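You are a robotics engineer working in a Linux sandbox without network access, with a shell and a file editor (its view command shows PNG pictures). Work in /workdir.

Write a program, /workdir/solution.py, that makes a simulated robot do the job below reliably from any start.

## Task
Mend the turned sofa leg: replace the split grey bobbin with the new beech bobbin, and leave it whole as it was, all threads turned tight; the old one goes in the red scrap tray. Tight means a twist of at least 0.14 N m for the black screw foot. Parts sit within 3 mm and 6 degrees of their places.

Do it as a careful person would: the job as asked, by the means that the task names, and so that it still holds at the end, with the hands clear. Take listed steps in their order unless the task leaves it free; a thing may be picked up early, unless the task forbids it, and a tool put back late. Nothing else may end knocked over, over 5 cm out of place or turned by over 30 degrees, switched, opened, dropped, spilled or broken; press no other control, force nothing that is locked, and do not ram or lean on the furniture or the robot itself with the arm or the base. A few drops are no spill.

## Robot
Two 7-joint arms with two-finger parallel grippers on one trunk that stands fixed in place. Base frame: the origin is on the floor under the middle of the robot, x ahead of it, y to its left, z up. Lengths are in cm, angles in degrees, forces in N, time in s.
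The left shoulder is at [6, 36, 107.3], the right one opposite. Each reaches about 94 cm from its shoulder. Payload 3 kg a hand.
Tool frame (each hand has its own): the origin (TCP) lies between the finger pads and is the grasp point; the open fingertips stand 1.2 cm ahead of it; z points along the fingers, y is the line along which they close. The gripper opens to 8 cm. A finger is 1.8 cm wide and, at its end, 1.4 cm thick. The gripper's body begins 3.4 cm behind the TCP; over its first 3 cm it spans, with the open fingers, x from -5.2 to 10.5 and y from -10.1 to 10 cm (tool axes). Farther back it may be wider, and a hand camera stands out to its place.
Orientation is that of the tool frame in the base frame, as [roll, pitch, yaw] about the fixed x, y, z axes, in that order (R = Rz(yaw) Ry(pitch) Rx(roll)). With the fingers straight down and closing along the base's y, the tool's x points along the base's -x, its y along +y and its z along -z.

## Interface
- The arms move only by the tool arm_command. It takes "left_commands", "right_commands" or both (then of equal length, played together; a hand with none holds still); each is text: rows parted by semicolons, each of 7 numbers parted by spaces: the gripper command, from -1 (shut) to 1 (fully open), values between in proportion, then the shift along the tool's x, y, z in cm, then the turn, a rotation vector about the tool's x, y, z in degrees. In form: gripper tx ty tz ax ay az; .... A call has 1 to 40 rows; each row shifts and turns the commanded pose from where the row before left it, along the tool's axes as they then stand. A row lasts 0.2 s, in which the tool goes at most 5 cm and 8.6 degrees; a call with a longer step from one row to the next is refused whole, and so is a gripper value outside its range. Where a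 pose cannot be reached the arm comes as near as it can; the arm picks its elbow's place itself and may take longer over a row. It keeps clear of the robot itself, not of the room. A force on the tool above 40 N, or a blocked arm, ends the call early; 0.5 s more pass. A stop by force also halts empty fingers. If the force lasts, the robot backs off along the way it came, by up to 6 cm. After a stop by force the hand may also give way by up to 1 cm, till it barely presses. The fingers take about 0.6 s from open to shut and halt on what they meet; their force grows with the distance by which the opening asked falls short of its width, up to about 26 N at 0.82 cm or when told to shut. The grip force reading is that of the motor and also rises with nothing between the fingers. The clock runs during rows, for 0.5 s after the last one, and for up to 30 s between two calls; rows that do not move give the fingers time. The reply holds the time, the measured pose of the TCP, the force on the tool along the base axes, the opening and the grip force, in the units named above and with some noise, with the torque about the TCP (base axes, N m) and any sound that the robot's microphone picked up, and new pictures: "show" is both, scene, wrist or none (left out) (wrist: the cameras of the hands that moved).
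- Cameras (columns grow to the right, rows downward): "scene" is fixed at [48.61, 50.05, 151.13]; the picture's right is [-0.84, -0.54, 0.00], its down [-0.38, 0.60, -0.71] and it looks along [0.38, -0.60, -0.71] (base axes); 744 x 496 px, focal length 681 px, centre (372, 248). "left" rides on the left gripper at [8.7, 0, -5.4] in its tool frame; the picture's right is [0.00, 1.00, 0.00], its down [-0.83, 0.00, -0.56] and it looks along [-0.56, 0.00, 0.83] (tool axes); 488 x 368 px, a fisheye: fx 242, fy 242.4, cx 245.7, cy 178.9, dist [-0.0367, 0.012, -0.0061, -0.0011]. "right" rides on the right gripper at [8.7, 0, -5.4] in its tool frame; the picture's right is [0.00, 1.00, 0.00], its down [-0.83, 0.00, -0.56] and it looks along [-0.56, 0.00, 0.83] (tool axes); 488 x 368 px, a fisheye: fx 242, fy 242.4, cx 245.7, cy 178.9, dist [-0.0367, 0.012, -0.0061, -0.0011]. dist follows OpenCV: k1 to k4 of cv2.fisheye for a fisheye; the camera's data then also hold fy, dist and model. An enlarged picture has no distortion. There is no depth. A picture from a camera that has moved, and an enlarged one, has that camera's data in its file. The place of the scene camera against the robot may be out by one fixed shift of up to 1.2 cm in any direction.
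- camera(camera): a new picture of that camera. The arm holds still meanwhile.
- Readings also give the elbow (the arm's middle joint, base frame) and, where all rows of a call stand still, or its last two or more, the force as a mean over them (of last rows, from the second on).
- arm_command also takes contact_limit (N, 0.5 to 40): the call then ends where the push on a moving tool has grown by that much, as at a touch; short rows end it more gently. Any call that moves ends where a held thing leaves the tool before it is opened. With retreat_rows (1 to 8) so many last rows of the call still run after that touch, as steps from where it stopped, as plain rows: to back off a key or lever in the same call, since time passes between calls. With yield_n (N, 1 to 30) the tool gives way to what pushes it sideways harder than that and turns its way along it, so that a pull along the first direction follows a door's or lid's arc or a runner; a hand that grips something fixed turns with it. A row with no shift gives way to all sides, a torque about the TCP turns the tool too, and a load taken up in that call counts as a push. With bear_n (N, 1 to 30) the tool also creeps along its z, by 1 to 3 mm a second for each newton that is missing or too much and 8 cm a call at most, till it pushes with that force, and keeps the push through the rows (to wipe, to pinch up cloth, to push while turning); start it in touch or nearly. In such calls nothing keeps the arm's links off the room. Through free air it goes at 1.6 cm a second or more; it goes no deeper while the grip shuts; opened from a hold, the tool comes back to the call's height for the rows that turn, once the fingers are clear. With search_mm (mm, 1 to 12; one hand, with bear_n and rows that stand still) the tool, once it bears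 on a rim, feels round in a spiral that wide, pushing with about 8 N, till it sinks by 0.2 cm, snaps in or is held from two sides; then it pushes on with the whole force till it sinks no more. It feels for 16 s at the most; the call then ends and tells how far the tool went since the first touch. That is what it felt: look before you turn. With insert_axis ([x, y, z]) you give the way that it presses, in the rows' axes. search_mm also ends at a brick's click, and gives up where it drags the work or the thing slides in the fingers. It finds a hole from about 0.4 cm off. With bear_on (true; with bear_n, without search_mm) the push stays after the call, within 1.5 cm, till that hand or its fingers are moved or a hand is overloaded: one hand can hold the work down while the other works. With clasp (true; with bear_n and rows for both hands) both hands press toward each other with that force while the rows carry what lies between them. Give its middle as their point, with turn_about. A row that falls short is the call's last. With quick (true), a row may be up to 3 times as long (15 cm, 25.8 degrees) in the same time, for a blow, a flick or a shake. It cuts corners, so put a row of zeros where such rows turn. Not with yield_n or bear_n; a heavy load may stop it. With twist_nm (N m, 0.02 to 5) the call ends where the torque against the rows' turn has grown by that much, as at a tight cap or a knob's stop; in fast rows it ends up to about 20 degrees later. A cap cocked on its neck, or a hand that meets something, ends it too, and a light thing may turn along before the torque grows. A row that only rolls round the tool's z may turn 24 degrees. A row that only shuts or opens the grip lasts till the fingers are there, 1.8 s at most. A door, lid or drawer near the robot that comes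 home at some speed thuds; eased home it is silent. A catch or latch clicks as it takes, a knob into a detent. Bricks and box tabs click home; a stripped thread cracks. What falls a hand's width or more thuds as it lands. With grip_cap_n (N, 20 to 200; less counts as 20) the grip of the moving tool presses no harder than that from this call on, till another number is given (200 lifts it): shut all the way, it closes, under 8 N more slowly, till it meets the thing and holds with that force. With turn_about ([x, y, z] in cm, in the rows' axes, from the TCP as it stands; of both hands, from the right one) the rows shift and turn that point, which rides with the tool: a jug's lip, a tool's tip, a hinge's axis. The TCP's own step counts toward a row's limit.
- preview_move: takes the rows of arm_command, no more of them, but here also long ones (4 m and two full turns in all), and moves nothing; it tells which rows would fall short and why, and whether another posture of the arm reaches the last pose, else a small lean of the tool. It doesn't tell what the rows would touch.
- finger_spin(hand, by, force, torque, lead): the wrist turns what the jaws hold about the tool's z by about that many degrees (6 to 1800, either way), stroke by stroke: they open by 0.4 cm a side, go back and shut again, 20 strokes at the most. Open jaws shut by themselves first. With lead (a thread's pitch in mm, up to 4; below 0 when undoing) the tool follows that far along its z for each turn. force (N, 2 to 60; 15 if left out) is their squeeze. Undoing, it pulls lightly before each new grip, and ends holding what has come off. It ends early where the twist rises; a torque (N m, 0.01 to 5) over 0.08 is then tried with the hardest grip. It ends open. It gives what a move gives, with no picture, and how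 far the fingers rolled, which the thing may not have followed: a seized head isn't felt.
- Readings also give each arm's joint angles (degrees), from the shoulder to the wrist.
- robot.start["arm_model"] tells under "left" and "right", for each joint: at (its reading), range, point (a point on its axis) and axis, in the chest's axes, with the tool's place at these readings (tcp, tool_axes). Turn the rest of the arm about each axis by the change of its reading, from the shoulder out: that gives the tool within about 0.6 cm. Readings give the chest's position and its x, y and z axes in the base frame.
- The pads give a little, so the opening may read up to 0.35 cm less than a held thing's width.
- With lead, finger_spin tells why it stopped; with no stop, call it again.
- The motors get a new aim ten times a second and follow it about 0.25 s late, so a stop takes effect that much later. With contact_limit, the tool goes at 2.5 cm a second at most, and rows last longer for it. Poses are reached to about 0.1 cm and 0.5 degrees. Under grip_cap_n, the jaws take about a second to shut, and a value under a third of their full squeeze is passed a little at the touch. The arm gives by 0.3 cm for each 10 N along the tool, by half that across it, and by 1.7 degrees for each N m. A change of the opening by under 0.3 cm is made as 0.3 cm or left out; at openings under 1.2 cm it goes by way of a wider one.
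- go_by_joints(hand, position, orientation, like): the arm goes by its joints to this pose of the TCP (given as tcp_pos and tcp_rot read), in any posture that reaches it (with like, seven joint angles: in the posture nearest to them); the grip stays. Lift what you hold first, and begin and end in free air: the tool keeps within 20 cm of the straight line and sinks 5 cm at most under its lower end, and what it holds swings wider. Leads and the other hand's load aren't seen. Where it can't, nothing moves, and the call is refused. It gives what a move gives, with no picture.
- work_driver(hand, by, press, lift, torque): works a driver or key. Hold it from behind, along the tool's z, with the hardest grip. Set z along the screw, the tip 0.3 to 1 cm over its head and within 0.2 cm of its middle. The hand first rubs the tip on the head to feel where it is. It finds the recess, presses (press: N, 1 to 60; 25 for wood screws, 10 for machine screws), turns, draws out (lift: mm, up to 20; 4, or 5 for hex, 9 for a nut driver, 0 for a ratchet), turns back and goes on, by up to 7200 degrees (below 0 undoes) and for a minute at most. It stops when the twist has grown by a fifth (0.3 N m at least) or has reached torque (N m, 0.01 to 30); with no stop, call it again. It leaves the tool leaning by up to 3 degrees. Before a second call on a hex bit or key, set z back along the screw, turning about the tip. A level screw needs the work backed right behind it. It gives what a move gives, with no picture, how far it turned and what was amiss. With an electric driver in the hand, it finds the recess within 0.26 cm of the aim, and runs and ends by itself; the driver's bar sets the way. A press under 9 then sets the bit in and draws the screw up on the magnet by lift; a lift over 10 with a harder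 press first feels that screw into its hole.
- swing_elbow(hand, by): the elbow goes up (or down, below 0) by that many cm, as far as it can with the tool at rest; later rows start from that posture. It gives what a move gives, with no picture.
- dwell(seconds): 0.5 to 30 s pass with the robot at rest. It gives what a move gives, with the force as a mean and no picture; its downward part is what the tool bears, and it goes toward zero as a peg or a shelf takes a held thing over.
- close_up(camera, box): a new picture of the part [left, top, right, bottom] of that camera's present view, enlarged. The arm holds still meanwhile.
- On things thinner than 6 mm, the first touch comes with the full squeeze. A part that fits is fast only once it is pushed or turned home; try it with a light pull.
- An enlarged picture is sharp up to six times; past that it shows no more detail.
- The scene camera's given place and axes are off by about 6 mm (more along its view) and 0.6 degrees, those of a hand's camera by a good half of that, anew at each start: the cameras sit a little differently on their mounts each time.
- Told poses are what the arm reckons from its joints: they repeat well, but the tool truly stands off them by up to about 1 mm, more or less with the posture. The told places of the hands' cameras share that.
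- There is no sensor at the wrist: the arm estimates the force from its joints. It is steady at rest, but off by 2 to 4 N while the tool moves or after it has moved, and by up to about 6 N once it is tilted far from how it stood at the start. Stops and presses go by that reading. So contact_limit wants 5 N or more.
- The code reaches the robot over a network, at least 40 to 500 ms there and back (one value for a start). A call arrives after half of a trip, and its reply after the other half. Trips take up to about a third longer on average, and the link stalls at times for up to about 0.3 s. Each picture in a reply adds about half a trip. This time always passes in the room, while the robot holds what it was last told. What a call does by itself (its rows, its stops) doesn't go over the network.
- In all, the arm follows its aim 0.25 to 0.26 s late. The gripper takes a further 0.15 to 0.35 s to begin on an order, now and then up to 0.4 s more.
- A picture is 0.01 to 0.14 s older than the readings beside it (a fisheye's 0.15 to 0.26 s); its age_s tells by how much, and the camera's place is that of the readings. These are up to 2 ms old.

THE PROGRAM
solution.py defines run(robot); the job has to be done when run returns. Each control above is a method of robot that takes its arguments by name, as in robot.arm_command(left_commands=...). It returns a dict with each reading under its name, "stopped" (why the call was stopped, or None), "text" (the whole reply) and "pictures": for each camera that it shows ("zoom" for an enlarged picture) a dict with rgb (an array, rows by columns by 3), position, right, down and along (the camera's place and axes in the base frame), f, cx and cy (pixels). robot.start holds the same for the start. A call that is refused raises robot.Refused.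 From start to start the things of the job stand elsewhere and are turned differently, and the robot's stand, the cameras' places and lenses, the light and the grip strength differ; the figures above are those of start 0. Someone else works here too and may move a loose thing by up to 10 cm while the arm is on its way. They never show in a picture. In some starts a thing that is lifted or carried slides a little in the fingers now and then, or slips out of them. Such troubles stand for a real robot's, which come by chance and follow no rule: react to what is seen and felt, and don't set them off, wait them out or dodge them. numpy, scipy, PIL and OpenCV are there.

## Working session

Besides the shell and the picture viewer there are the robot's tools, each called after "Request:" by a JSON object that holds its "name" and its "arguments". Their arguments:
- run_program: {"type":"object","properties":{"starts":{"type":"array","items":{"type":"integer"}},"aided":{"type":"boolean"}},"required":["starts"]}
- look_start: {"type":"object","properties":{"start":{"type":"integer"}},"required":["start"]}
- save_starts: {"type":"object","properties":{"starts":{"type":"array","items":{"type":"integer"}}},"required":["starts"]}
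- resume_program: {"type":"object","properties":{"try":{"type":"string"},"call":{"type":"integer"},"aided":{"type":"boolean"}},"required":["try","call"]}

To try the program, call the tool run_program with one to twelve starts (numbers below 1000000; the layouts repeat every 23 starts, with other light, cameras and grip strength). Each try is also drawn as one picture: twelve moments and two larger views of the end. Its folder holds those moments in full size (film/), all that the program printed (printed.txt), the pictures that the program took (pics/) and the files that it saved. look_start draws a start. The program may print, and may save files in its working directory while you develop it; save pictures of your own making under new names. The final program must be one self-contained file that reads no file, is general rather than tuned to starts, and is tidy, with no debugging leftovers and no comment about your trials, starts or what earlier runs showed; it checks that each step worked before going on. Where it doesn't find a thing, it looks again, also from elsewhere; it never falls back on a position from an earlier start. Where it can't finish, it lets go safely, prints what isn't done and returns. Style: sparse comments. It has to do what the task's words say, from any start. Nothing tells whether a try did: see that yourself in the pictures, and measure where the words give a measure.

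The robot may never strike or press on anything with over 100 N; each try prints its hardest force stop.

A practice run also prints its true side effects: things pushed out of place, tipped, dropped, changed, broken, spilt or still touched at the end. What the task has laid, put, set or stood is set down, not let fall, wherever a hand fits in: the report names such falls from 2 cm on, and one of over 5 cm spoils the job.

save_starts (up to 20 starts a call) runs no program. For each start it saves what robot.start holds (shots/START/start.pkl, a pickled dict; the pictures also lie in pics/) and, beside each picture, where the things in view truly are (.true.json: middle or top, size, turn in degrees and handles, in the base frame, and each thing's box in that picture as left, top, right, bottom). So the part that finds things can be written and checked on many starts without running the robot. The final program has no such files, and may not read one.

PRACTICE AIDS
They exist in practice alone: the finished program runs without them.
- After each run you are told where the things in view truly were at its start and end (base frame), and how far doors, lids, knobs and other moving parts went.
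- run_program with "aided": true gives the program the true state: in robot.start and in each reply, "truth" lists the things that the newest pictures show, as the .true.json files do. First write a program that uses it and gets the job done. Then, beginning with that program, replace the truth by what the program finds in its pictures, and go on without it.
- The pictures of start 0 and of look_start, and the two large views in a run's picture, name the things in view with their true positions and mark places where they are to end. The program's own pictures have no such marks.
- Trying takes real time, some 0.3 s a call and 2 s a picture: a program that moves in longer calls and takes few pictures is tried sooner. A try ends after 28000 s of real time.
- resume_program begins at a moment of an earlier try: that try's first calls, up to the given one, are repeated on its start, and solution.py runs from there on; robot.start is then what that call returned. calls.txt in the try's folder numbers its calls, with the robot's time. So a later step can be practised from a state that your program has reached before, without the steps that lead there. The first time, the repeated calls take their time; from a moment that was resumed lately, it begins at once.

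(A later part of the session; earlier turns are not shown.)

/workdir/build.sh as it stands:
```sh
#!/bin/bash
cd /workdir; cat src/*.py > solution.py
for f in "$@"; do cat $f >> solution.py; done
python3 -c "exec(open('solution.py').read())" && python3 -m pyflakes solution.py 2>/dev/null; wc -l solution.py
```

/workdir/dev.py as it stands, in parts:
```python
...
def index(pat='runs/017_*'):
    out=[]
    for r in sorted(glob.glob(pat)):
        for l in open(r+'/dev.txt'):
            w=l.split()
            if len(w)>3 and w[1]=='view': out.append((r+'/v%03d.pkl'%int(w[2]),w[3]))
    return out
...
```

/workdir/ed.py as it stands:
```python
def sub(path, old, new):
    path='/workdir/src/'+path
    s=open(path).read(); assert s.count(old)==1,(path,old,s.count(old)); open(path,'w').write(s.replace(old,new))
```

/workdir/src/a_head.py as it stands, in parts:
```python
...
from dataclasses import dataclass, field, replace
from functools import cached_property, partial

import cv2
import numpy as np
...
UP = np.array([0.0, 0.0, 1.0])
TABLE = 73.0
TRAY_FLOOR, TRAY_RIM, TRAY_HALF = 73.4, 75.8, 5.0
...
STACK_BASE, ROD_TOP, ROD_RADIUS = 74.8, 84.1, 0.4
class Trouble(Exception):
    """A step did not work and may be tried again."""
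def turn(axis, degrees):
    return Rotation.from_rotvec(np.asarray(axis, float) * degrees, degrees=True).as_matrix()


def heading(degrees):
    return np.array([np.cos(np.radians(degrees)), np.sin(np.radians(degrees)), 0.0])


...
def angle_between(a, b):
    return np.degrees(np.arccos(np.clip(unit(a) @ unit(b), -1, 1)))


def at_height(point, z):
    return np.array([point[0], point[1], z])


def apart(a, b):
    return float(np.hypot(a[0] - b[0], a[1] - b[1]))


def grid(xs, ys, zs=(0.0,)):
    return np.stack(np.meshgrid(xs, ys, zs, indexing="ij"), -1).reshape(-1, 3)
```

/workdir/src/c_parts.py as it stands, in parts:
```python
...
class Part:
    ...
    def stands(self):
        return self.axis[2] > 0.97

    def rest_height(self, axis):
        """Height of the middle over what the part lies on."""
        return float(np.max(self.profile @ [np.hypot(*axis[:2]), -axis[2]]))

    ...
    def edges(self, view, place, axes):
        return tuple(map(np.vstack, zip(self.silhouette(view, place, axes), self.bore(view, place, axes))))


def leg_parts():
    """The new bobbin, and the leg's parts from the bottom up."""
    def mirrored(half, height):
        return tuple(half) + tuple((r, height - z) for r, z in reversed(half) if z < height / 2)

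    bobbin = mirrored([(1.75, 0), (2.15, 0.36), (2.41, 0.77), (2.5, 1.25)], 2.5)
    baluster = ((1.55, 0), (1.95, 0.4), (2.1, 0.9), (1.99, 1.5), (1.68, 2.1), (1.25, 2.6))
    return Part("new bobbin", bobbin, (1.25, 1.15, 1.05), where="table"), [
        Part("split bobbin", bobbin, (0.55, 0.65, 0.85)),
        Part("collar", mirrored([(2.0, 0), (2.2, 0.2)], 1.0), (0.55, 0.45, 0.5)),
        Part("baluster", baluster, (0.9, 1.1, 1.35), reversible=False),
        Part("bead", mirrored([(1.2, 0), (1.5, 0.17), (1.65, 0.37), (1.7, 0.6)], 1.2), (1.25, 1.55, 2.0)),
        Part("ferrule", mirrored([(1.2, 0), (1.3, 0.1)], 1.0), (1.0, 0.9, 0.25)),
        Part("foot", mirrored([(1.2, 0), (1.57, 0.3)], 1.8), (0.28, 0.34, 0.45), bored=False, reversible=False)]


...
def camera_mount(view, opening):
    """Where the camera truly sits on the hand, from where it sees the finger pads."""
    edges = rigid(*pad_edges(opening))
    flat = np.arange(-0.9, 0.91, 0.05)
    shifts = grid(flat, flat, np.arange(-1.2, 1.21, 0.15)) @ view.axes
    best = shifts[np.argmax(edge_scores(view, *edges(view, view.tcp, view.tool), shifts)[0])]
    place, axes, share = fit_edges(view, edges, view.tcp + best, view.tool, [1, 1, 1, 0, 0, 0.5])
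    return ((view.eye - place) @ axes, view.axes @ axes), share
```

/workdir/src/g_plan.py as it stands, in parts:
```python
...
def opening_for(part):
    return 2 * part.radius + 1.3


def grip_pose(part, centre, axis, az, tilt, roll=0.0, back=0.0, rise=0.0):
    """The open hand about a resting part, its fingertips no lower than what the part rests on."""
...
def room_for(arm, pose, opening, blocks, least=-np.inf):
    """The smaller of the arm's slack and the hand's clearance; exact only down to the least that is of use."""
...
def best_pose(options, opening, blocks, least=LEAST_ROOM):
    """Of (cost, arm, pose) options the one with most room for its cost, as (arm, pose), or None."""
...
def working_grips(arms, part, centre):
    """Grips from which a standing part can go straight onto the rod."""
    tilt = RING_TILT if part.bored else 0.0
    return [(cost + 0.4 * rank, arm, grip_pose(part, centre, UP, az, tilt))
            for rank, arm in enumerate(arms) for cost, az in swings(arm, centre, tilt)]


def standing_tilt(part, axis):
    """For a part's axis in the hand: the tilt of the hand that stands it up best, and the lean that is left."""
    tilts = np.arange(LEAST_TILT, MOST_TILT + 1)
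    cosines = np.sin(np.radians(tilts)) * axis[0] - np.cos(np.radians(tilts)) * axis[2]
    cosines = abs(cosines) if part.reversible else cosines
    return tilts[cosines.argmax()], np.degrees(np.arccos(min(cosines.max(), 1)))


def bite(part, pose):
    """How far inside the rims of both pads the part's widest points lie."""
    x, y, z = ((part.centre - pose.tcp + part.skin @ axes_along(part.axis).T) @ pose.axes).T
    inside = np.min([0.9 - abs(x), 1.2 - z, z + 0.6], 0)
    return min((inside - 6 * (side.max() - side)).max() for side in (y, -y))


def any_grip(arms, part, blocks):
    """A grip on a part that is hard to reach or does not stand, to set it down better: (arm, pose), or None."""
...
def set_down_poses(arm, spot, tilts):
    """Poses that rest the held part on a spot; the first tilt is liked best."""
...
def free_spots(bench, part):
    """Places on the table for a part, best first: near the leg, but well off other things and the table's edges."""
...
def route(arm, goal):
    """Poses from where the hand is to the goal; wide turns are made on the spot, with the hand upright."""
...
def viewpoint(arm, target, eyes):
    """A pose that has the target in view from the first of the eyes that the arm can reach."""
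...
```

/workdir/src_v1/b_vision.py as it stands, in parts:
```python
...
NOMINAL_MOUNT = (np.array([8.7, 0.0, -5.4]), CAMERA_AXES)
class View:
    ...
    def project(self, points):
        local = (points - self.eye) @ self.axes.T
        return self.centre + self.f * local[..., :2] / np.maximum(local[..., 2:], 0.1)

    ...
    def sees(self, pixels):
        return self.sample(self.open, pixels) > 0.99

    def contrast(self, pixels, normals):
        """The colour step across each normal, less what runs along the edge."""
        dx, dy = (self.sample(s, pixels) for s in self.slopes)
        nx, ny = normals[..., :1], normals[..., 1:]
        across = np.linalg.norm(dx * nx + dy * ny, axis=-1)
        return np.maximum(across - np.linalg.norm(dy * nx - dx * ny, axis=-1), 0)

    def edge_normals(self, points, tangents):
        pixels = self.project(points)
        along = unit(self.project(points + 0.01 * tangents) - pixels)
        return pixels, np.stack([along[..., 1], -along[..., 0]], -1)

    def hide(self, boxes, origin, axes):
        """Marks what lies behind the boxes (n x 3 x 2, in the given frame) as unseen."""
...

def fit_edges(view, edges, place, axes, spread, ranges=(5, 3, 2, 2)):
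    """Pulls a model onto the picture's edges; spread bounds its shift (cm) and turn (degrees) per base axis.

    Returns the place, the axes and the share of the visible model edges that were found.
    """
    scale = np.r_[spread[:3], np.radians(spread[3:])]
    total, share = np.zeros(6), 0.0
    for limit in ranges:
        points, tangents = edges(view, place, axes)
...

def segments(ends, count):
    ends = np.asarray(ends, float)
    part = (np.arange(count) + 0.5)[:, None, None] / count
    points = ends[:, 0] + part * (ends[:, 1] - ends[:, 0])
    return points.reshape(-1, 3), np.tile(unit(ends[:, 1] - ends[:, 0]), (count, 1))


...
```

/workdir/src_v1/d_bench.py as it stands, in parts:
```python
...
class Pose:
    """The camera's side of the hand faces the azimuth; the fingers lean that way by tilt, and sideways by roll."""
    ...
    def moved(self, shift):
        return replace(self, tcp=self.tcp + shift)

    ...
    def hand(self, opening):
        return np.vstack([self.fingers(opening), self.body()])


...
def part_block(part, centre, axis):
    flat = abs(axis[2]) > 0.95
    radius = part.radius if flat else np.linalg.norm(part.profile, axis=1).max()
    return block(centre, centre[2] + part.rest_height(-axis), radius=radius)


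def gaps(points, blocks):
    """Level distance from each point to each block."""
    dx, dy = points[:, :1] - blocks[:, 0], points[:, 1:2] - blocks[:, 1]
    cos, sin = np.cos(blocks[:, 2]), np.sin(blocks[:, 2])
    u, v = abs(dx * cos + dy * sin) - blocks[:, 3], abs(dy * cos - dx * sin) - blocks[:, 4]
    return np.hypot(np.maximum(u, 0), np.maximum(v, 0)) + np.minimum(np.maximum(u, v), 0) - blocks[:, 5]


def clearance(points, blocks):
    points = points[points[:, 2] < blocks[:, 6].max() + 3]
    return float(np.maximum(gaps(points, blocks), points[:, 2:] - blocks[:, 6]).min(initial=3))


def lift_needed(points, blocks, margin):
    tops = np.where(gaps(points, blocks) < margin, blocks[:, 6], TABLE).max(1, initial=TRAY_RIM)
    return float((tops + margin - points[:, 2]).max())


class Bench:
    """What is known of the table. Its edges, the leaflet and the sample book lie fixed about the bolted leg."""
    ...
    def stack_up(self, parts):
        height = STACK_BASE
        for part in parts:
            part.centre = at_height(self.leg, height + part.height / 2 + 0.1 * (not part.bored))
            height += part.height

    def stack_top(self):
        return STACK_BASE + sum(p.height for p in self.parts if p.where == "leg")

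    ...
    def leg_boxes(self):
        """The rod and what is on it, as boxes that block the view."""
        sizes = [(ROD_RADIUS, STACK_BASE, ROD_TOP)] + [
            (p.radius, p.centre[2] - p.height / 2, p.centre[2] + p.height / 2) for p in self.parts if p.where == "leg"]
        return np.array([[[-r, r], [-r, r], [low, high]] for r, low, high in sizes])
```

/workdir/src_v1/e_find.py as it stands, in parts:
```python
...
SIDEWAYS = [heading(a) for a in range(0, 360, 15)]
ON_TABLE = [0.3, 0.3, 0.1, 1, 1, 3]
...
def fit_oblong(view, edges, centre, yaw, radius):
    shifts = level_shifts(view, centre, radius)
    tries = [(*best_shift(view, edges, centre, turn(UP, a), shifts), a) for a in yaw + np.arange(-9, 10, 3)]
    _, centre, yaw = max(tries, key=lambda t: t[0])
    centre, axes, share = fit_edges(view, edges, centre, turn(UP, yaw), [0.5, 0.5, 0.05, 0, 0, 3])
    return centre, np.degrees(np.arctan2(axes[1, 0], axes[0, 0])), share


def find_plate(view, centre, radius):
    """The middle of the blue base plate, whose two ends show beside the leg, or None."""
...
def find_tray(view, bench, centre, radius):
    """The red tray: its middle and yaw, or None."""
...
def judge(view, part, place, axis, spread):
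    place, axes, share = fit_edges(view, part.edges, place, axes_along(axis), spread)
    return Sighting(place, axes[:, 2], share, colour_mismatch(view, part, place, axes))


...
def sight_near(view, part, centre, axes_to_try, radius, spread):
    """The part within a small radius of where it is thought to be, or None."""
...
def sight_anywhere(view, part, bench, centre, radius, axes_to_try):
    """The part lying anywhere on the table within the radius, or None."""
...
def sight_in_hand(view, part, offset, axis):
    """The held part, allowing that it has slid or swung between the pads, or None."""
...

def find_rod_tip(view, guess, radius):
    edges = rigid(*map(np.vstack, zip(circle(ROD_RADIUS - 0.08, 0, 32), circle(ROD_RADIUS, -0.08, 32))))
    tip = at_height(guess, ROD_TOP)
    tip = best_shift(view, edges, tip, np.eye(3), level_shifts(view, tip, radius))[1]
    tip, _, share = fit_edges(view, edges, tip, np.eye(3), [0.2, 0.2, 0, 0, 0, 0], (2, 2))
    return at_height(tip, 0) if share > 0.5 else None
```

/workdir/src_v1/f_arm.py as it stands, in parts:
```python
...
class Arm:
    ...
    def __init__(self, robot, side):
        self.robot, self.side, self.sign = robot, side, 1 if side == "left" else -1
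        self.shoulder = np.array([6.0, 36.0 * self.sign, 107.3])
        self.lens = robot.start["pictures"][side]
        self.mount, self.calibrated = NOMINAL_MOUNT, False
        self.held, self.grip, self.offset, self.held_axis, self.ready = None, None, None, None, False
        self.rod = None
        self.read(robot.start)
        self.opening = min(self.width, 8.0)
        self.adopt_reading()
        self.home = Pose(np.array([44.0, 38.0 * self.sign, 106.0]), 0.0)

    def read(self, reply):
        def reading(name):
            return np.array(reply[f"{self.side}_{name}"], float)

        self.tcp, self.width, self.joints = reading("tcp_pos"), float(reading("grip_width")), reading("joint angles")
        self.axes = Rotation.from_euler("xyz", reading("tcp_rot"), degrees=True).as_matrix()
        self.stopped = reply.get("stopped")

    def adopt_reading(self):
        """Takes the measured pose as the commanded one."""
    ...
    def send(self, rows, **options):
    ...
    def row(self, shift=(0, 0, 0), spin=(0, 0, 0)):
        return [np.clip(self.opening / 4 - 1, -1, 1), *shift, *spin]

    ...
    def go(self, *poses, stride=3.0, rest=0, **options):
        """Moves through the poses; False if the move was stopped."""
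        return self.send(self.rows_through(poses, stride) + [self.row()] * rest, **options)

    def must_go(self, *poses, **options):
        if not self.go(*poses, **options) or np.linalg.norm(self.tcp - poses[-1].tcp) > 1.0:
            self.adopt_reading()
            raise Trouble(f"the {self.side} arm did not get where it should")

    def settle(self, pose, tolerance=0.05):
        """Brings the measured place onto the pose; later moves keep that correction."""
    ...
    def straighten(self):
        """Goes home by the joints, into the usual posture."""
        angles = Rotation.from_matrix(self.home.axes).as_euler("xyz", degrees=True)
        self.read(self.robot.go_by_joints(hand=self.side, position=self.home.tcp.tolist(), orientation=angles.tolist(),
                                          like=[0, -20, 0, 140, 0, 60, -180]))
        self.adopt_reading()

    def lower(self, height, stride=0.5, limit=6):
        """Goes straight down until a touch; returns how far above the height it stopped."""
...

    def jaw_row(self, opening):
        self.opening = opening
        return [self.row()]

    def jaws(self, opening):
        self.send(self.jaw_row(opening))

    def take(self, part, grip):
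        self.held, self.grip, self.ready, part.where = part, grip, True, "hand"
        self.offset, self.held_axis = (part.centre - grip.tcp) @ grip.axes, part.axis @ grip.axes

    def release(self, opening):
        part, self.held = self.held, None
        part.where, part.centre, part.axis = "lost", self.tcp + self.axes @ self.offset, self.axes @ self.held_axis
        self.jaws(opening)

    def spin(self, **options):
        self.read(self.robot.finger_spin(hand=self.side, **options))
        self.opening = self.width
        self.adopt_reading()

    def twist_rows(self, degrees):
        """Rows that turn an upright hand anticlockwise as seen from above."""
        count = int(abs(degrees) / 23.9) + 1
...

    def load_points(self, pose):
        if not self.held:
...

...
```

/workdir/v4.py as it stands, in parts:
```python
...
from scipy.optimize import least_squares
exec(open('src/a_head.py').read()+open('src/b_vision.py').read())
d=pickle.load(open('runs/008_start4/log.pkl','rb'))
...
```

```bash
cd /workdir && python3 - <<'EOF'
from ed import sub
import re
s=open('src/b_vision.py').read()
a=s.index('def fit_edges'); b=s.index('def segments')
s=s[:a]+'''def edge_pulls(view, edges, place, axes, limit):
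    """For each point of a model's edges: pixels per shift and turn, pixels to the nearest edge, trust, in sight."""
    points, tangents = edges(view, place, axes)
    pixels, normals = view.edge_normals(points, tangents)
    steps = np.arange(-limit - 1, limit + 1.01, 0.5)
    profile = view.contrast(pixels[:, None] + steps[:, None] * normals[:, None], normals[:, None])
    peaks = (profile[:, 1:-1] >= profile[:, :-2]) & (profile[:, 1:-1] > profile[:, 2:])
    best = 1 + np.argmax(peaks * np.sqrt(profile[:, 1:-1]) * np.exp(-(steps[1:-1] / limit) ** 2), 1)
    rows = np.arange(len(best))
    before, peak, after = (profile[rows, best + k] for k in (-1, 0, 1))
    miss = steps[best] + np.clip(0.25 * (after - before) / (2 * peak - before - after + 1e-9), -0.5, 0.5)
    seen = view.sees(pixels)
    trust = seen * peaks[rows, best - 1] * np.clip(peak / 0.02 - 0.2, 0, 1)
    pull = np.stack([((view.project(points + 0.01 * e) - pixels) * normals).sum(1) for e in np.eye(3)], 1) / 0.01
    return np.c_[pull, np.cross(points - place, pull)], miss, trust, seen


def fit_edges(views, edges, place, axes, spread, ranges=(5, 3, 2, 2)):
    """Pulls a model onto the pictures' edges; spread bounds its shift (cm) and turn (degrees) per base axis.

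    Returns the place, the axes and the share of the visible model edges that were found.
    """
    scale = np.r_[spread[:3], np.radians(spread[3:])]
    total, share = np.zeros(6), 0.0
    for limit in ranges:
        design, miss, trust, seen = map(np.concatenate, zip(*(edge_pulls(v, edges, place, axes, limit) for v in views)))
        design, step = design * scale, np.zeros(6)
        for _ in range(6):
            weight = trust / (1 + ((miss - design @ step) / (0.4 * limit)) ** 2) ** 2
            step = np.linalg.solve(design.T @ (design * weight[:, None]) + np.eye(6),
                                   design.T @ (weight * miss) - total)
        total += step
        share = float(((abs(miss - design @ step) < 1.3) * (trust > 0.4)).sum() / max(seen.sum(), 0.4 * len(seen)))
        place = place + step[:3] * scale[:3]
        axes = Rotation.from_rotvec(step[3:] * scale[3:]).as_matrix() @ axes
    return place, axes, share


'''+s[b:]
open('src/b_vision.py','w').write(s)
sub('c_parts.py','fit_edges(view, edges, view.tcp','fit_edges([view], edges, view.tcp')
sub('e_find.py','fit_edges(view, edges, centre, turn','fit_edges([view], edges, centre, turn')
sub('e_find.py','fit_edges(view, part.edges','fit_edges([view], part.edges')
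s=open('src/e_find.py').read()
s=s[:s.index('\n\ndef find_rod_tip')]
open('src/e_find.py','w').write(s)
for old,new in (('(1.25, 1.15, 1.05)','(1.19, 1.11, 1.01)'),('(0.55, 0.65, 0.85)','(0.61, 0.66, 0.77)'),('(0.55, 0.45, 0.5)','(0.62, 0.51, 0.51)'),('(0.9, 1.1, 1.35)','(0.94, 1.0, 1.13)'),('(1.25, 1.55, 2.0)','(1.3, 1.45, 1.77)'),('(1.0, 0.9, 0.25)','(0.75, 0.63, 0.22)'),('(0.28, 0.34, 0.45)','(0.35, 0.38, 0.47)')):
    sub('c_parts.py',old,new)

sub('f_arm.py','''    def jaw_row(self''','''    def feel_in(self):
        """Presses straight down, feeling round for a way in, until the held part sinks no more."""
        self.send([self.row()] * 2, bear_n=8, search_mm=6, insert_axis=(-UP @ self.axes).tolist())
        self.adopt_reading()

    def jaw_row(self''')
sub('f_arm.py','''    def take(self, part, grip):
        self.held, self.grip, self.ready, part.where = part, grip, True, "hand"
''','''    def take(self, part, grip, ready=True):
        self.held, self.ready, part.where = part, ready, "hand"
''')
sub('f_arm.py','''        self.held, self.grip, self.offset, self.held_axis, self.ready = None, None, None, None, False
''','''        self.held, self.offset, self.held_axis, self.ready = None, None, None, False
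''')
EOF
cat > src/h_job.py <<'EOF'


# ---------------------------------------------------------------- the job

STROKE, THREAD_PITCH, TIGHT_TORQUE = 290.0, 0.125, 0.3
HOVER, STAND_OFF = 4.2, 3.3


class Job:
    def __init__(self, robot):
        self.robot = robot
        self.right, self.left = Arm(robot, "right"), Arm(robot, "left")
        self.arm = self.right
        self.new, self.stack = leg_parts()
        self.old, self.foot = self.stack[0], self.stack[-1]
        self.bench = Bench([self.new, *self.stack])
        self.strokes = 0

    def steps(self):
        return [("find the leg, the tray and the new bobbin", self.survey),
                *((f"take off the {p.name}", partial(self.bring, p, "table")) for p in self.stack[:0:-1]),
                ("put the split bobbin into the tray", partial(self.bring, self.old, "tray")),
                *((f"put on the {p.name}", partial(self.bring, p, "leg")) for p in [self.new, *self.stack[1:]]),
                ("turn the foot tight", self.tighten)]

    def bring(self, part, goal):
        for _ in range(12):
            if part.where == goal:
                return
            self.advance(part, goal)
        raise Trouble(f"the {part.name} is not yet where it belongs")

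    def advance(self, part, goal):
        if part.where == "lost":
            self.search(part)
        elif part.where == "leg" and part.bored:
            self.lift_off(part)
        elif part.where == "leg":
            self.unscrew()
        elif part.where != "hand":
            self.pick_up(part)
        elif goal == "tray":
            self.scrap(part)
        elif goal == "table" or not self.arm.ready:
            self.park(part)
        elif part.bored:
            self.thread(part)
        else:
            self.screw_on()

    # moving about and looking

    def travel(self, goal, rest=0):
        """Goes over all that is in the way, to the goal or to a safe height above it."""
        arm, blocks = self.arm, self.bench.blocks()
        if abs(arm.joints[4]) > 80:
            arm.go(replace(arm.pose, tcp=at_height(arm.tcp, 102)))
            arm.straighten()
        arm.aim = (arm.tcp, arm.axes)
        poses = route(arm, goal)
        width = arm.width if arm.held else max(arm.width, arm.opening)
        heights = np.array([p.tcp[2] + max(lift_needed(np.vstack([p.hand(width), arm.load_points(p)]), blocks, 1.5), 0)
                            for p in poses])
        heights = np.max([heights, np.r_[heights[1:], 0], np.r_[0, heights[:-1]]], 0)
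        heights = np.minimum(np.maximum.accumulate(heights), np.maximum.accumulate(heights[::-1])[::-1])
        path = [replace(p, tcp=at_height(p.tcp, z)) for p, z in zip(poses, heights)]
        if heights[0] > arm.pose.tcp[2] + 1.5:
            arm.must_go(path[0])
        arm.must_go(*path, rest=rest)

    def go_to(self, goal, rest=0):
        self.travel(goal)
        self.arm.must_go(goal, rest=rest)

    def use(self, arm):
        if arm is not self.arm:
            self.travel(self.arm.home)
            self.arm = arm
        if not arm.calibrated:
            self.calibrate()

    def look(self, centre, radius):
        view = self.arm.look(centre, radius)
        view.hide(self.bench.leg_boxes(), self.bench.leg, np.eye(3))
        return view

    def look_from(self, eyes, target, radius):
        if not self.arm.held:
            self.arm.opening = 8.0
        self.travel(viewpoint(self.arm, target, eyes), rest=2)
        return self.look(target, radius)

    def look_down(self, point, height, radius):
        outward = heading(self.arm.outward(point))
        eyes = [at_height(point, height) + shift * outward for shift in (0, -3, 3, -6, 6, -10, 10, -15)]
        return self.look_from(eyes, at_height(point, TABLE + 1), radius)

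    def leg_pose(self, part, centre):
        arm, bench = self.arm, self.bench
        blocks = bench.blocks(without=[p for p in bench.parts if p.where == "leg"])
        beside = blocks[gaps(centre[None], blocks)[0] > 0]
        found = best_pose(working_grips([arm], part, centre), opening_for(part), beside)
        return found[1] if found else grip_pose(part, centre, UP, arm.outward(centre), RING_TILT)

    def calibrate(self):
        arm = self.arm
        for opening, tilt in ((3.5, 40), (3.0, 44), (4.0, 36), (3.5, 30)):
            arm.opening, arm.mount = opening, NOMINAL_MOUNT
            self.travel(Pose(at_height(self.bench.leg, 91.5), arm.outward(self.bench.leg), tilt), rest=2)
            mount, share = camera_mount(arm.look(arm.tcp, 4.2, hide_hand=False), arm.width)
            if share > 0.6:
                arm.mount, arm.calibrated = mount, True
                return
        raise Trouble(f"the {arm.side} camera does not show the fingers")

    def survey(self):
        bench, arm = self.bench, self.right
        self.left.must_go(self.left.home)
        arm.must_go(Pose(np.array([54.0, -18.0, 103.0]), 10.0))
        for spot in ([70, -3, TABLE], [70, -13, TABLE], [70, 8, TABLE], [76, -3, TABLE]):
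            arm.must_go(viewpoint(arm, np.array(spot), [at_height(spot, 108) - [4, 0, 0]]), rest=2)
            view = arm.look(np.array(spot), 24)
            bench.leg = find_plate(view, spot, 24)
            if bench.leg is not None:
                break
        else:
            raise Trouble("the leg is not in sight")
        bench.stack_up(self.stack)
        bench.tray, bench.tray_yaw = find_tray(view, bench, spot, 26) or (None, 0.0)
        self.use(arm)
        self.measure_leg()
        if bench.tray is None:
            self.locate_tray()
        seen = sight_anywhere(view, self.new, bench, spot, 24, [UP])
        if not (seen and self.examine(self.new, seen)):
            self.search(self.new)

    def measure_leg(self):
        arm, bench, foot = self.arm, self.bench, self.foot
        for attempt in range(4):
            self.go_to(Pose(at_height(bench.leg, 88.5 + attempt), arm.outward(bench.leg) - 8 * attempt, RING_TILT), 2)
            seen = sight_near(arm.look(foot.centre, 4.5), foot, foot.centre, [UP], 2.2, [0.3, 0.3, 0.1, 0, 0, 0])
            if seen:
                bench.leg = at_height(seen.centre, 0)
                bench.stack_up(self.stack)
                if attempt:
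                    return
        raise Trouble("the foot is not in sight on the leg")

    def sweep(self, first):
        """Places to look from, nearest first."""
        spots = self.bench.leg + grid([-16, -6, 5], [-15, -5, 5, 15])
        return [first, *sorted(spots, key=lambda spot: apart(spot, first))]

    def locate_tray(self):
        bench = self.bench
        for spot in self.sweep(bench.leg if bench.tray is None else bench.tray):
            view = self.look_down(spot - 4 * heading(self.arm.outward(spot)), 102, 18)
            found = find_tray(view, bench, spot, 18)
            if found:
                bench.tray, bench.tray_yaw = found
                return view
        raise Trouble("the tray is not in sight")

    def search(self, part):
        """Looks for a part all over the table."""
        bench = self.bench
        last = bench.leg if part.centre is None else part.centre
        for spot in self.sweep(last):
            seen = sight_anywhere(self.look_down(spot, 102, 15), part, bench, spot, 15, [UP, *SIDEWAYS[::2]])
            if seen and self.examine(part, seen):
                return
        raise Trouble(f"the {part.name} is nowhere to be seen")

    def examine(self, part, seen):
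        part.centre, part.axis = seen.centre, seen.axis
        view = self.look_down(seen.centre, 94, 6)
        return self.note(part, sight_near(view, part, seen.centre, [seen.axis], 1.5, ON_TABLE))

    def note(self, part, seen):
        """Takes a sighting of a loose part as its place."""
        part.where = "lost"
        if seen:
            floor = self.bench.floor(seen.centre)
            part.axis = UP * np.sign(seen.axis[2]) if abs(seen.axis[2]) > 0.9 else seen.axis
            part.centre = at_height(seen.centre, floor + part.rest_height(part.axis))
            part.where = "tray" if floor == TRAY_FLOOR else "table"
        return seen is not None

    # taking and leaving

    def grasp(self, part, pose, lift, ready=True):
        arm = self.arm
        if arm.lower(pose.tcp[2]) < 0.35:
            arm.settle(pose, 0.08)
            arm.jaws(0)
            if abs(arm.width - 2 * part.radius + 0.2) < 0.45 or (arm.width > 0.6 and not ready):
                arm.take(part, pose, ready)
                arm.must_go(pose.moved(lift * UP), stride=1.5)
                return
            arm.jaws(opening_for(part))
        arm.must_go(pose.moved(HOVER * UP))
        raise Trouble(f"the fingers missed the {part.name}")

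    def lift_off(self, part):
        arm = self.arm
        pose = self.leg_pose(part, part.centre).moved(0.4 * UP * (part.centre[2] < STACK_BASE + 2))
        arm.opening = opening_for(part)
        self.travel(pose)
        self.grasp(part, pose, ROD_TOP + 1.5 - (part.centre[2] - part.height / 2))

    def working_grip(self, part, centre, least=LEAST_ROOM):
        arms = [self.right, self.left] if part.bored else [self.right]
        return best_pose(working_grips(arms, part, centre), opening_for(part), self.bench.blocks(without=[part]), least)

    def pick_up(self, part):
        blocks = self.bench.blocks(without=[part])
        working = part.stands() and self.working_grip(part, part.centre)
        found = working or any_grip([self.right, self.left], part, blocks)
        if not found:
            raise Trouble(f"the {part.name} is out of reach")
        (arm, pose), before = found, part.centre
        self.use(arm)
        arm.opening = opening_for(part)
        self.go_to(pose.moved(HOVER * UP), rest=2)
        if self.note(part, sight_near(self.look(before, 5), part, before, [part.axis], 2.0, ON_TABLE)):
            pose = pose.moved(part.centre - before)
            if apart(before, part.centre) < 1.0 and room_for(arm, pose, arm.opening, blocks) > LEAST_ROOM - 0.1:
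                arm.must_go(pose.moved(HOVER * UP - UP))
                self.grasp(part, pose, HOVER, ready=bool(working))

    def reserved_space(self, part):
        """Where the hand has yet to go: to the leg, to the tray and to the other parts on the table."""
        bench = self.bench
        places = [(self.old, at_height(bench.leg, STACK_BASE + 1.25))]
        if self.old.where != "tray":
            places.append((self.old, at_height(bench.tray, TRAY_FLOOR + 1.25)))
        points = [grip_pose(p, c, UP, self.right.outward(c), RING_TILT).hand(opening_for(p)) for p, c in places]
        for other in bench.parts:
            found = other is not part and other.where == "table" and self.working_grip(other, other.centre)
            if found:
                points.append(found[1].hand(opening_for(other)))
        return np.vstack(points)

    def set_down(self, part, pose, opening, leeway):
        """Lowers the held part till it rests, lets go and rises."""
        arm = self.arm
        self.travel(pose)
        if arm.lower(pose.tcp[2]) < leeway:
            arm.release(opening)
        arm.must_go(pose.moved(HOVER * UP), rest=2)
        if arm.held:
            raise Trouble(f"something is in the way of the {part.name}")

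    def park(self, part):
        """Stands the held part where it is easy to take; if this grip can't, lays it where the next one can."""
        arm, bench = self.arm, self.bench
        tilt, lean = standing_tilt(part, arm.held_axis)
        if SAFE_LEAN < lean < 90:
            tilt = min(np.arange(LEAST_TILT, RING_TILT), key=lambda t: abs(Pose(UP, 0, t).axes[2] @ arm.held_axis))
        blocks, reserved, spots = bench.blocks(), self.reserved_space(part), free_spots(bench, part)
        roomy = (s for s in spots if clearance(reserved, np.array([part_block(part, s + UP, UP)])) > 1)
        for least, spot in chain(zip(repeat(0.9), roomy), zip(repeat(LEAST_ROOM), spots)):
            if lean > SAFE_LEAN:
                handy = apart(spot, arm.shoulder) < 69
            else:
                handy = self.working_grip(part, spot + part.height / 2 * UP, least)
            found = handy and best_pose(set_down_poses(arm, spot, [tilt]), opening_for(part), blocks, least)
            if found:
                plain = arm.ready
                self.set_down(part, found[1], opening_for(part), 0.7 if plain else 1.5)
                if plain:
                    self.note(part, sight_near(self.look(part.centre, 5), part, part.centre, [UP], 1.5, ON_TABLE))
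                return
        raise Trouble(f"there is no room for the {part.name}")

    def scrap(self, part):
        arm, bench = self.arm, self.bench
        self.locate_tray()
        opening, middle = arm.width + 0.7, at_height(bench.tray, TRAY_FLOOR)
        tilts = standing_tilt(part, arm.held_axis)[0] - np.array([0, 5, 10, 20])
        options = [(cost + 0.1 * abs(shift).sum() + 2 * rise, arm, pose.moved(rise * UP))
                   for shift in grid([-0.8, 0, 0.8], [-0.8, 0, 0.8])
                   for cost, _, pose in set_down_poses(arm, middle + turn(UP, bench.tray_yaw) @ shift, tilts)
                   for rise in (0, 0.3, 0.6, 1.0)]
        found = best_pose(options, opening, bench.blocks(), 0.1)
        if found is None:
            arm.ready = False
            self.park(part)
            return
        self.set_down(part, found[1], opening, 1.2)
        self.note(part, sight_near(self.locate_tray(), part, part.centre, [UP], 2.5, ON_TABLE))

    # the rod

    def over_rod(self, part, az, tilt, back, height):
        """The pose that holds the mouth of the part's bore at a height over the rod's tip."""
        arm = self.arm
        pose = Pose(at_height(self.bench.leg, ROD_TOP + height) - back * heading(az), az, tilt)
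        return pose.moved(-pose.axes @ (arm.offset - part.height / 2 * arm.held_axis))

    def check_hold(self, part, most_lean):
        """Looks how the part sits in the fingers now."""
        arm = self.arm
        view = arm.look(arm.tcp + arm.axes @ arm.offset, 4)
        seen = sight_in_hand(view, part, arm.offset, arm.held_axis)
        if seen:
            arm.offset = (seen.centre - view.tcp) @ view.tool
            if angle_between(seen.axis, UP) > most_lean:
                arm.held_axis, arm.ready = seen.axis @ view.tool, False
        return arm.ready

    def thread(self, part):
        arm, bench = self.arm, self.bench
        seat = at_height(bench.leg, bench.stack_top() + part.height / 2)
        az = self.leg_pose(part, seat).az
        self.go_to(self.over_rod(part, az, RING_TILT, STAND_OFF, 0.9), rest=2)
        if not self.check_hold(part, 10):
            return
        above = self.over_rod(part, az, RING_TILT, 0, 0.5)
        arm.must_go(above.moved(0.4 * UP), above, stride=2, rest=1)
        arm.feel_in()
        depth = max(seat[2] - (above.axes @ arm.offset)[2], seat[2] - part.height / 2 + 1.6)
        entered = arm.tcp[2] < above.tcp[2] - 1.2 and apart(arm.tcp, above.tcp) < 1.0
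        if not entered or (arm.tcp[2] > depth + 0.4 and arm.lower(depth, limit=14) > 0.6):
            arm.ready = False
            arm.go(replace(arm.pose, tcp=at_height(arm.tcp, above.tcp[2] + 1)), stride=1)
            raise Trouble(f"the {part.name} did not go down the rod")
        arm.release(opening_for(part))
        part.where, part.centre, part.axis = "leg", seat, UP
        arm.must_go(replace(above, tcp=at_height(above.tcp, ROD_TOP + 3)))

    # the foot

    def foot_pose(self, swing):
        return grip_pose(self.foot, self.foot.centre, UP, self.right.outward(self.bench.leg) + 10 + swing, 0)

    def comes_free(self):
        """Pulls lightly; a foot that is on its thread stays down."""
        arm, start = self.arm, self.arm.pose
        before = arm.tcp[2]
        arm.go(start.moved(0.35 * UP), rest=2)
        rise = arm.tcp[2] - before
        if rise < 0.18:
            arm.go(start)
        return rise >= 0.18

    def unscrew(self):
        arm, foot = self.right, self.foot
        self.use(arm)
        arm.opening = opening_for(foot)
        self.travel(self.foot_pose(-STROKE))
        if arm.lower(self.foot_pose(-STROKE).tcp[2]) > 0.35:
            raise Trouble("the fingers did not get round the foot")
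        for _ in range(16):
            arm.settle(self.foot_pose(-STROKE), 0.08)
            arm.jaws(0)
            if abs(arm.width - 2 * foot.radius + 0.1) > 0.4:
                arm.jaws(opening_for(foot))
                raise Trouble("the fingers missed the foot")
            grip = arm.pose
            turned = arm.send(arm.twist_rows(STROKE))
            if turned and self.comes_free():
                break
            self.strokes += 1
            foot.centre = foot.centre + THREAD_PITCH * STROKE / 360 * UP
            arm.send(arm.jaw_row(opening_for(foot)) + arm.twist_rows(grip.az - arm.pose.az))
        else:
            raise Trouble("the foot does not come off")
        arm.take(foot, self.foot_pose(0))
        arm.must_go(arm.pose.moved(2 * UP), stride=1, rest=2)

    def screw_on(self):
        arm, foot = self.arm, self.foot
        az = self.foot_pose(0).az
        self.go_to(self.over_rod(foot, az, 0, 0, 2.0), rest=2)
        if not self.check_hold(foot, 4.5):
            return
        above = self.over_rod(foot, az, 0, 0, 0.5)
        arm.must_go(above, rest=1)
        arm.settle(above, 0.04)
        arm.lower(above.tcp[2] - 1.2, stride=0.2, limit=5)
        arm.go(arm.pose.moved(-0.1 * UP))
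        arm.send(arm.twist_rows(-STROKE))
        if self.comes_free():
            arm.must_go(arm.pose.moved(2 * UP), stride=1)
            arm.ready = False
            raise Trouble("the foot did not catch its thread")
        arm.release(opening_for(foot))
        foot.where, foot.centre, foot.axis = "leg", at_height(self.bench.leg, foot.centre[2]), UP

    def tighten(self):
        arm, foot = self.arm, self.foot
        while self.strokes > 1:
            self.strokes -= 1
            arm.send(arm.jaw_row(opening_for(foot)) + arm.twist_rows(self.foot_pose(0).az - arm.pose.az))
            arm.settle(self.foot_pose(0), 0.08)
            arm.send(arm.jaw_row(2 * foot.radius - 0.45) + arm.twist_rows(-STROKE))
            foot.centre = foot.centre - THREAD_PITCH * STROKE / 360 * UP
        arm.send(arm.jaw_row(opening_for(foot)) + arm.twist_rows(self.foot_pose(-60).az - arm.pose.az))
        arm.settle(self.foot_pose(-60), 0.08)
        for _ in range(5):
            arm.spin(by=720, lead=10 * THREAD_PITCH, force=20, torque=TIGHT_TORQUE)
            if arm.stopped and "twist" in arm.stopped:
                return
        raise Trouble("the foot does not get tight")

    def finish(self):
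        """Puts down what is held and takes the hand away."""
        with suppress(Trouble, self.robot.Refused):
            if self.arm.held:
                self.park(self.arm.held)
        with suppress(Trouble, self.robot.Refused):
            if self.bench.leg is not None:
                self.travel(self.arm.home)


def run(robot):
    job = Job(robot)
    steps = job.steps()
    troubles = 0
    while steps and troubles < 6:
        try:
            steps[0][1]()
            steps.pop(0)
            troubles = 0
        except (Trouble, robot.Refused) as trouble:
            print(f"While trying to {steps[0][0]}: {trouble}")
            troubles += 1
    job.finish()
    print("Not done: " + "; ".join(name for name, _ in steps) if steps else "The leg is mended.")
EOF
python3 - <<'EOF'
import sys; sys.path.insert(0,'/workdir')
from ed import sub
sub('a_head.py','from functools import cached_property, partial\n','from functools import cached_property, partial\nfrom itertools import chain, repeat\n')
sub('f_arm.py','        self.rod = None\n','')
EOF
cat my/cov1.txt my/cov2.txt
```

```text
85.7 -18 work     |-14 work     |-10 work     | -6 r0.96/0.60| -3 r0.35/0.44|  0 l0.35/0.27|  3 l0.74/0.60|  6 l1.20/0.60| 10 work     | 14 work     | 20 l0.37/0.25cat: my/cov2.txt: No such file or directory
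```

```bash
cd /workdir && cat > devhook.py <<'EOF'


# ---- development hooks
import pickle as _pk, time as _tm, traceback as _tb, base64 as _b64
np.set_printoptions(precision=2, suppress=True, linewidth=200)
_S = dict(n=0, truth={}, clock=0.0, job=None, step=0, armcall=0, cap=2500, base=0)
_RESUME = None
_NAMES = {'new bobbin': 'new beech', 'split bobbin': 'split', 'collar': 'collar', 'baluster': 'baluster', 'bead': 'bead', 'ferrule': 'ferrule', 'foot': 'foot'}
_LOG = open('dev.txt', 'w'); _JL = open('joints.txt', 'w')
def _p(*a): print('%6.1f' % _S['clock'], *a, file=_LOG, flush=True)
def _true(part):
    for k, t in _S['truth'].items():
        if _NAMES[part.name] in k: return np.array(t['centre']), t.get('tilt')
class _Cap(Exception): pass
class _Robot:
    def __init__(s, r): s._r = r; s.start = dict(r.start); s.Refused = r.Refused; s.calls = 0
    def __getattr__(s, name):
        def call(**k):
            if _S['clock'] > _S['cap']: raise _Cap()
            r = getattr(s._r, name)(**k); s.calls += 1
            _S['clock'] = r.get('clock', _S['clock'])
            if name == 'close_up':
                _S['truth'] = {t['name']: t for t in r.get('truth', [])}; _S['pic'] = r['pictures']['zoom']
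            else: _S['armcall'] = s.calls
            a = _S['job'].arm; sd = a.side
            if name != 'close_up': print(s.calls, '%.1f' % _S['clock'], name[:5], sd[0], np.array(r[sd + '_tcp_pos']), 'err', np.array(r[sd + '_tcp_pos']) - a.pose.tcp, 'az%.0f t%.0f' % (a.pose.az, a.pose.tilt), np.round(r[sd + '_joint angles']).astype(int), np.round(r[sd + '_elbow']).astype(int), np.round(r[sd + '_wrist_force']).astype(int), r[sd + '_grip_width'], file=_JL, flush=True)
            if r.get('stopped'): _p('   call', s.calls, name, 'stopped:', r['stopped'][16:75], r.get(_S['job'].arm.side + '_tcp_pos'))
            for l in r['text'].split('\n'):
                if 'sound' in l or 'heard' in l or 'first touch' in l: _p('   call', s.calls, l[:100])
            return r
        return call
_look = Arm.look
def _look2(self, centre, radius, hide_hand=True):
    v = _look(self, centre, radius, hide_hand); _S['n'] += 1; j = _S['job']
    who = [f.name for f in _tb.extract_stack() if hasattr(Job, f.name) and f.name not in ('bring', 'advance')]
    _pk.dump(dict(pic=_S['pic'], tcp=self.tcp, mount=self.mount, width=self.width, truth=_S['truth'], who=who, centre=centre, radius=radius, side=self.side, tag=_S.get('tag'),
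                  held=self.held and (self.held.name, self.offset, self.held_axis), leg=j.bench.leg, leg_yaw=0, tray=j.bench.tray, tray_yaw=j.bench.tray_yaw,
                  parts=[(p.name, p.where, p.centre, p.axis) for p in j.bench.parts]), open('v%03d.pkl' % _S['n'], 'wb'))
    _p('  view', _S['n'], '/'.join(who), 'call', j.robot.calls)
    return v
Arm.look = _look2
def _wrap_sight(name):
    f = globals()[name]
    def g(view, part, *a, **k):
        t0 = _tm.process_time(); s = f(view, part, *a, **k); t = _true(part)
        _p('   ', name, part.name, 'None' if s is None else '%s ax%s share %.2f mis %.2f' % (s.centre, s.axis, s.share, s.mismatch),
           '' if t is None else ('err %s' % (s.centre - t[0]) if s else 'true %s' % t[0]), '' if t is None else 'tilt %s' % t[1], '%.1fs' % (_tm.process_time() - t0))
        return s
    globals()[name] = g
for _n in [n for n in list(globals()) if n.startswith('sight_')]: _wrap_sight(_n)
def _wrap_fn(name):
    f = globals()[name]
    def g(*a, **k):
        r = f(*a, **k)
        _p('   ', name, (r[0][0], round(r[1], 2)) if name == 'camera_mount' else r and (r[0].side, 'bite %.2f' % bite(a[1], r[1]), 'room %.2f' % room_for(*r, opening_for(a[1]), a[2]), 'lean', standing_tilt(a[1], a[1].axis @ r[1].axes)) if name == 'any_grip' else r); return r
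    globals()[name] = g
for _n in ('find_plate', 'find_tray', 'camera_mount', 'any_grip'): _wrap_fn(_n)
def _wrap_job(name):
    f = getattr(Job, name)
    def g(self, *a, **k):
        _p(name, *[getattr(x, 'name', None) or ('%s az%.0f t%.0f r%.0f' % (x.tcp, x.az, x.tilt, x.roll) if isinstance(x, Pose) else '') for x in a], self.arm.side, 'call', self.robot.calls)
        try: r = f(self, *a, **k)
        except Trouble as e: _p('TROUBLE in', name, e); raise
        if name in ('comes_free', 'set_down', 'grasp'): _p('   ->', r, 'w', self.arm.width, self.arm.tcp)
        return r
    setattr(Job, name, g)
for _n in ('survey', 'search', 'unscrew', 'lift_off', 'pick_up', 'scrap', 'screw_on', 'thread', 'park', 'tighten', 'finish', 'grasp', 'set_down', 'comes_free'): _wrap_job(_n)
def _dump(j):
    def arm(a):
        d = {k: v for k, v in vars(a).items() if k not in ('robot', 'held', 'pose', 'home', 'lens')}
        return dict(d, held=a.held and a.held.name, pose=(a.pose.tcp, a.pose.az, a.pose.tilt, a.pose.roll), lens={k: (np.zeros((*v.shape[:2], 0)) if k == 'rgb' else v) for k, v in a.lens.items()})
    return dict(step=_S['step'], call=_S['base'] + _S['armcall'], side=j.arm.side, strokes=j.strokes, arms={a.side: arm(a) for a in (j.right, j.left)},
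                bench=(j.bench.leg, j.bench.tray, j.bench.tray_yaw), parts=[(p.where, p.centre, p.axis) for p in j.bench.parts])
_advance = Job.advance
def _advance2(self, part, goal):
    _pk.dump(_dump(self), open('state%04d.pkl' % (_S['base'] + _S['armcall']), 'wb')); _p('STATE', _S['base'] + _S['armcall'], part.name, part.where, goal)
    return _advance(self, part, goal)
Job.advance = _advance2
_init = Job.__init__
def _init2(self, robot):
    _S['job'] = self; d = _RESUME and _pk.loads(_b64.b64decode(_RESUME))
    if d: robot.start['pictures'] = {s: a['lens'] for s, a in d['arms'].items()}
    _init(self, robot)
    if d:
        _S['base'] = d['call']; _S['first'] = d['step']; _S['clock'] = robot.start['clock']; _S['cap'] += _S['clock']
        self.bench.leg, self.bench.tray, self.bench.tray_yaw = d['bench']; self.strokes = d['strokes']; self.arm = getattr(self, d['side'])
        for p, s in zip(self.bench.parts, d['parts']): p.where, p.centre, p.axis = s
        for s, a in d['arms'].items():
            arm = getattr(self, s); vars(arm).update(a); arm.pose = Pose(*a['pose']); arm.held = next((p for p in self.bench.parts if p.name == a['held']), None)
Job.__init__ = _init2
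_steps = Job.steps
def _steps2(self):
    def wrap(k, f):
        def g(): _S['step'] = k; f()
        return g
    return [(n, wrap(k, f)) for k, (n, f) in enumerate(_steps(self))][_S.get('first', 0):]
Job.steps = _steps2
_run = run
def run(robot):
    try: _run(_Robot(robot))
    except _Cap: print('CAPPED')
    print('clock', _S['clock'])
EOF
cat > res.sh <<'EOF'
#!/bin/bash
# res.sh RUN CALL [extra files]
cd /workdir; run=$1; call=$2; shift 2
python3 -c "
import base64;print('_RESUME =',repr(base64.b64encode(open('runs/$run/state%04d.pkl'%$call,'rb').read())))" > /tmp/resume_blob.py
./build.sh devhook.py /tmp/resume_blob.py "$@"
EOF
chmod +x res.sh; ./build.sh devhook.py; cat my/cov1.txt my/cov2.txt
```

```text
1410 solution.py
85.7 -18 work     |-14 work     |-10 work     | -6 r0.96/0.60| -3 r0.35/0.44|  0 l0.35/0.27|  3 l0.74/0.60|  6 l1.20/0.60| 10 work     | 14 work     | 20 l0.37/0.25
84 -18 work     |-14 work     |-10 work     | -6 r1.14/0.60| -3 r0.37/0.45|  0 l0.35/0.33|  3 l0.57/0.61|  6 l1.20/0.60| 10 work     | 14 work     | 20 l0.67/0.60cat: my/cov2.txt: No such file or directory
```

Request:
{"name": "run_program", "arguments": {"starts": [2,16], "aided": true}}

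```text
start 2: the program ran to its end; ended at 588 s after 268 calls; force stops 0; side effects: none; picture: runs/021_start2/film.png
truly, at the start (base frame, cm): new beech bobbin middle [84.2, 0.9, 74.2], turned -111.0 degrees; dark leg collar middle [76.5, 1.5, 77.8], turned -90.0 degrees; grey leg baluster middle [76.5, 1.5, 79.6], turned -90.0 degrees; white leg bead middle [76.5, 1.5, 81.5], turned -90.0 degrees; brass leg ferrule middle [76.5, 1.5, 82.6], turned -90.0 degrees; black screw foot middle [76.5, 1.5, 84.1], turned -90.0 degrees; split grey bobbin middle [76.5, 1.5, 76.0], turned -90.0 degrees; scrap tray top [76.1, -12.2, 73.4], turned -77.0 degrees; red scrap tray middle [76.1, -12.2, 74.4], turned -77.0 degrees; green velvet swatch middle [64.0, 28.8, 74.4], turned -90.0 degrees; teal corduroy swatch middle [62.0, 36.4, 74.4], turned -90.0 degrees
truly, at the end (base frame, cm): new beech bobbin middle [76.5, 1.5, 76.0], turned -94.0 degrees; dark leg collar middle [76.5, 1.5, 77.8], turned -77.0 degrees; grey leg baluster middle [76.5, 1.5, 79.6], turned -84.0 degrees; white leg bead middle [76.5, 1.5, 81.5], turned -134.0 degrees; brass leg ferrule middle [76.5, 1.5, 82.6], turned -83.0 degrees; black screw foot middle [76.5, 1.5, 84.1], turned 74.0 degrees; split grey bobbin middle [76.1, -12.5, 74.6], turned -145.0 degrees; scrap tray top [76.1, -12.2, 73.4], turned -77.0 degrees; teal corduroy swatch middle [62.0, 36.4, 74.4], turned -90.0 degrees; brass post cap middle [60.0, 42.8, 73.6], turned -90.0 degrees; brass post cap middle [60.0, 47.6, 73.6], turned -90.0 degrees; green velvet swatch middle [64.0, 28.8, 74.4], turned -90.0 degrees; pink linen swatch middle [63.3, 54.0, 74.4], turned -90.0 degrees; ribbed card rest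 middle [72.0, 32.6, 73.6], turned -90.0 degrees; sample book back board middle [74.2, 45.2, 76.0], turned -90.0 degrees
The leg is mended.
clock 587.7

start 16: the program ran to its end; ended at 575 s after 260 calls; force stops 0; side effects: none; picture: runs/021_start16/film.png
truly, at the start (base frame, cm): new beech bobbin middle [83.8, 3.9, 74.2], turned -29.0 degrees; dark leg collar middle [76.5, 1.5, 77.8], turned -90.0 degrees; grey leg baluster middle [76.5, 1.5, 79.6], turned -90.0 degrees; white leg bead middle [76.5, 1.5, 81.5], turned -90.0 degrees; brass leg ferrule middle [76.5, 1.5, 82.6], turned -90.0 degrees; black screw foot middle [76.5, 1.5, 84.1], turned -90.0 degrees; split grey bobbin middle [76.5, 1.5, 76.0], turned -90.0 degrees; scrap tray top [81.5, -13.6, 73.4], turned -92.0 degrees; green velvet swatch middle [64.0, 28.8, 74.4], turned -90.0 degrees; teal corduroy swatch middle [62.0, 36.4, 74.4], turned -90.0 degrees; brass post cap middle [60.0, 42.8, 73.6], turned -90.0 degrees; ribbed card rest middle [72.0, 32.6, 73.6], turned -90.0 degrees; brass post cap middle [60.0, 47.6, 73.6], turned -90.0 degrees; red canvas swatch middle [78.0, 28.8, 74.4], turned -90.0 degrees; blue twill swatch middle [78.2, 36.4, 74.4], turned -90.0 degrees; pink linen swatch middle [63.3, 54.0, 74.4], turned -90.0 degrees
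truly, at the end (base frame, cm): new beech bobbin middle [76.5, 1.5, 76.0], turned -37.0 degrees; dark leg collar middle [76.5, 1.5, 77.8], turned -74.0 degrees; grey leg baluster middle [76.5, 1.5, 79.6], turned -129.0 degrees; white leg bead middle [76.5, 1.5, 81.5], turned -80.0 degrees; brass leg ferrule middle [76.5, 1.5, 82.6], turned -82.0 degrees; black screw foot middle [76.5, 1.5, 84.1], turned 74.0 degrees; split grey bobbin middle [81.6, -13.5, 74.6], turned -160.0 degrees; scrap tray top [81.5, -13.6, 73.4], turned -92.0 degrees; teal corduroy swatch middle [62.0, 36.4, 74.4], turned -90.0 degrees; brass post cap middle [60.0, 42.8, 73.6], turned -90.0 degrees; brass post cap middle [60.0, 47.6, 73.6], turned -90.0 degrees; green velvet swatch middle [64.0, 28.8, 74.4], turned -90.0 degrees; pink linen swatch middle [63.3, 54.0, 74.4], turned -90.0 degrees; ribbed card rest middle [72.0, 32.6, 73.6], turned -90.0 degrees
The leg is mended.
clock 575.0
```

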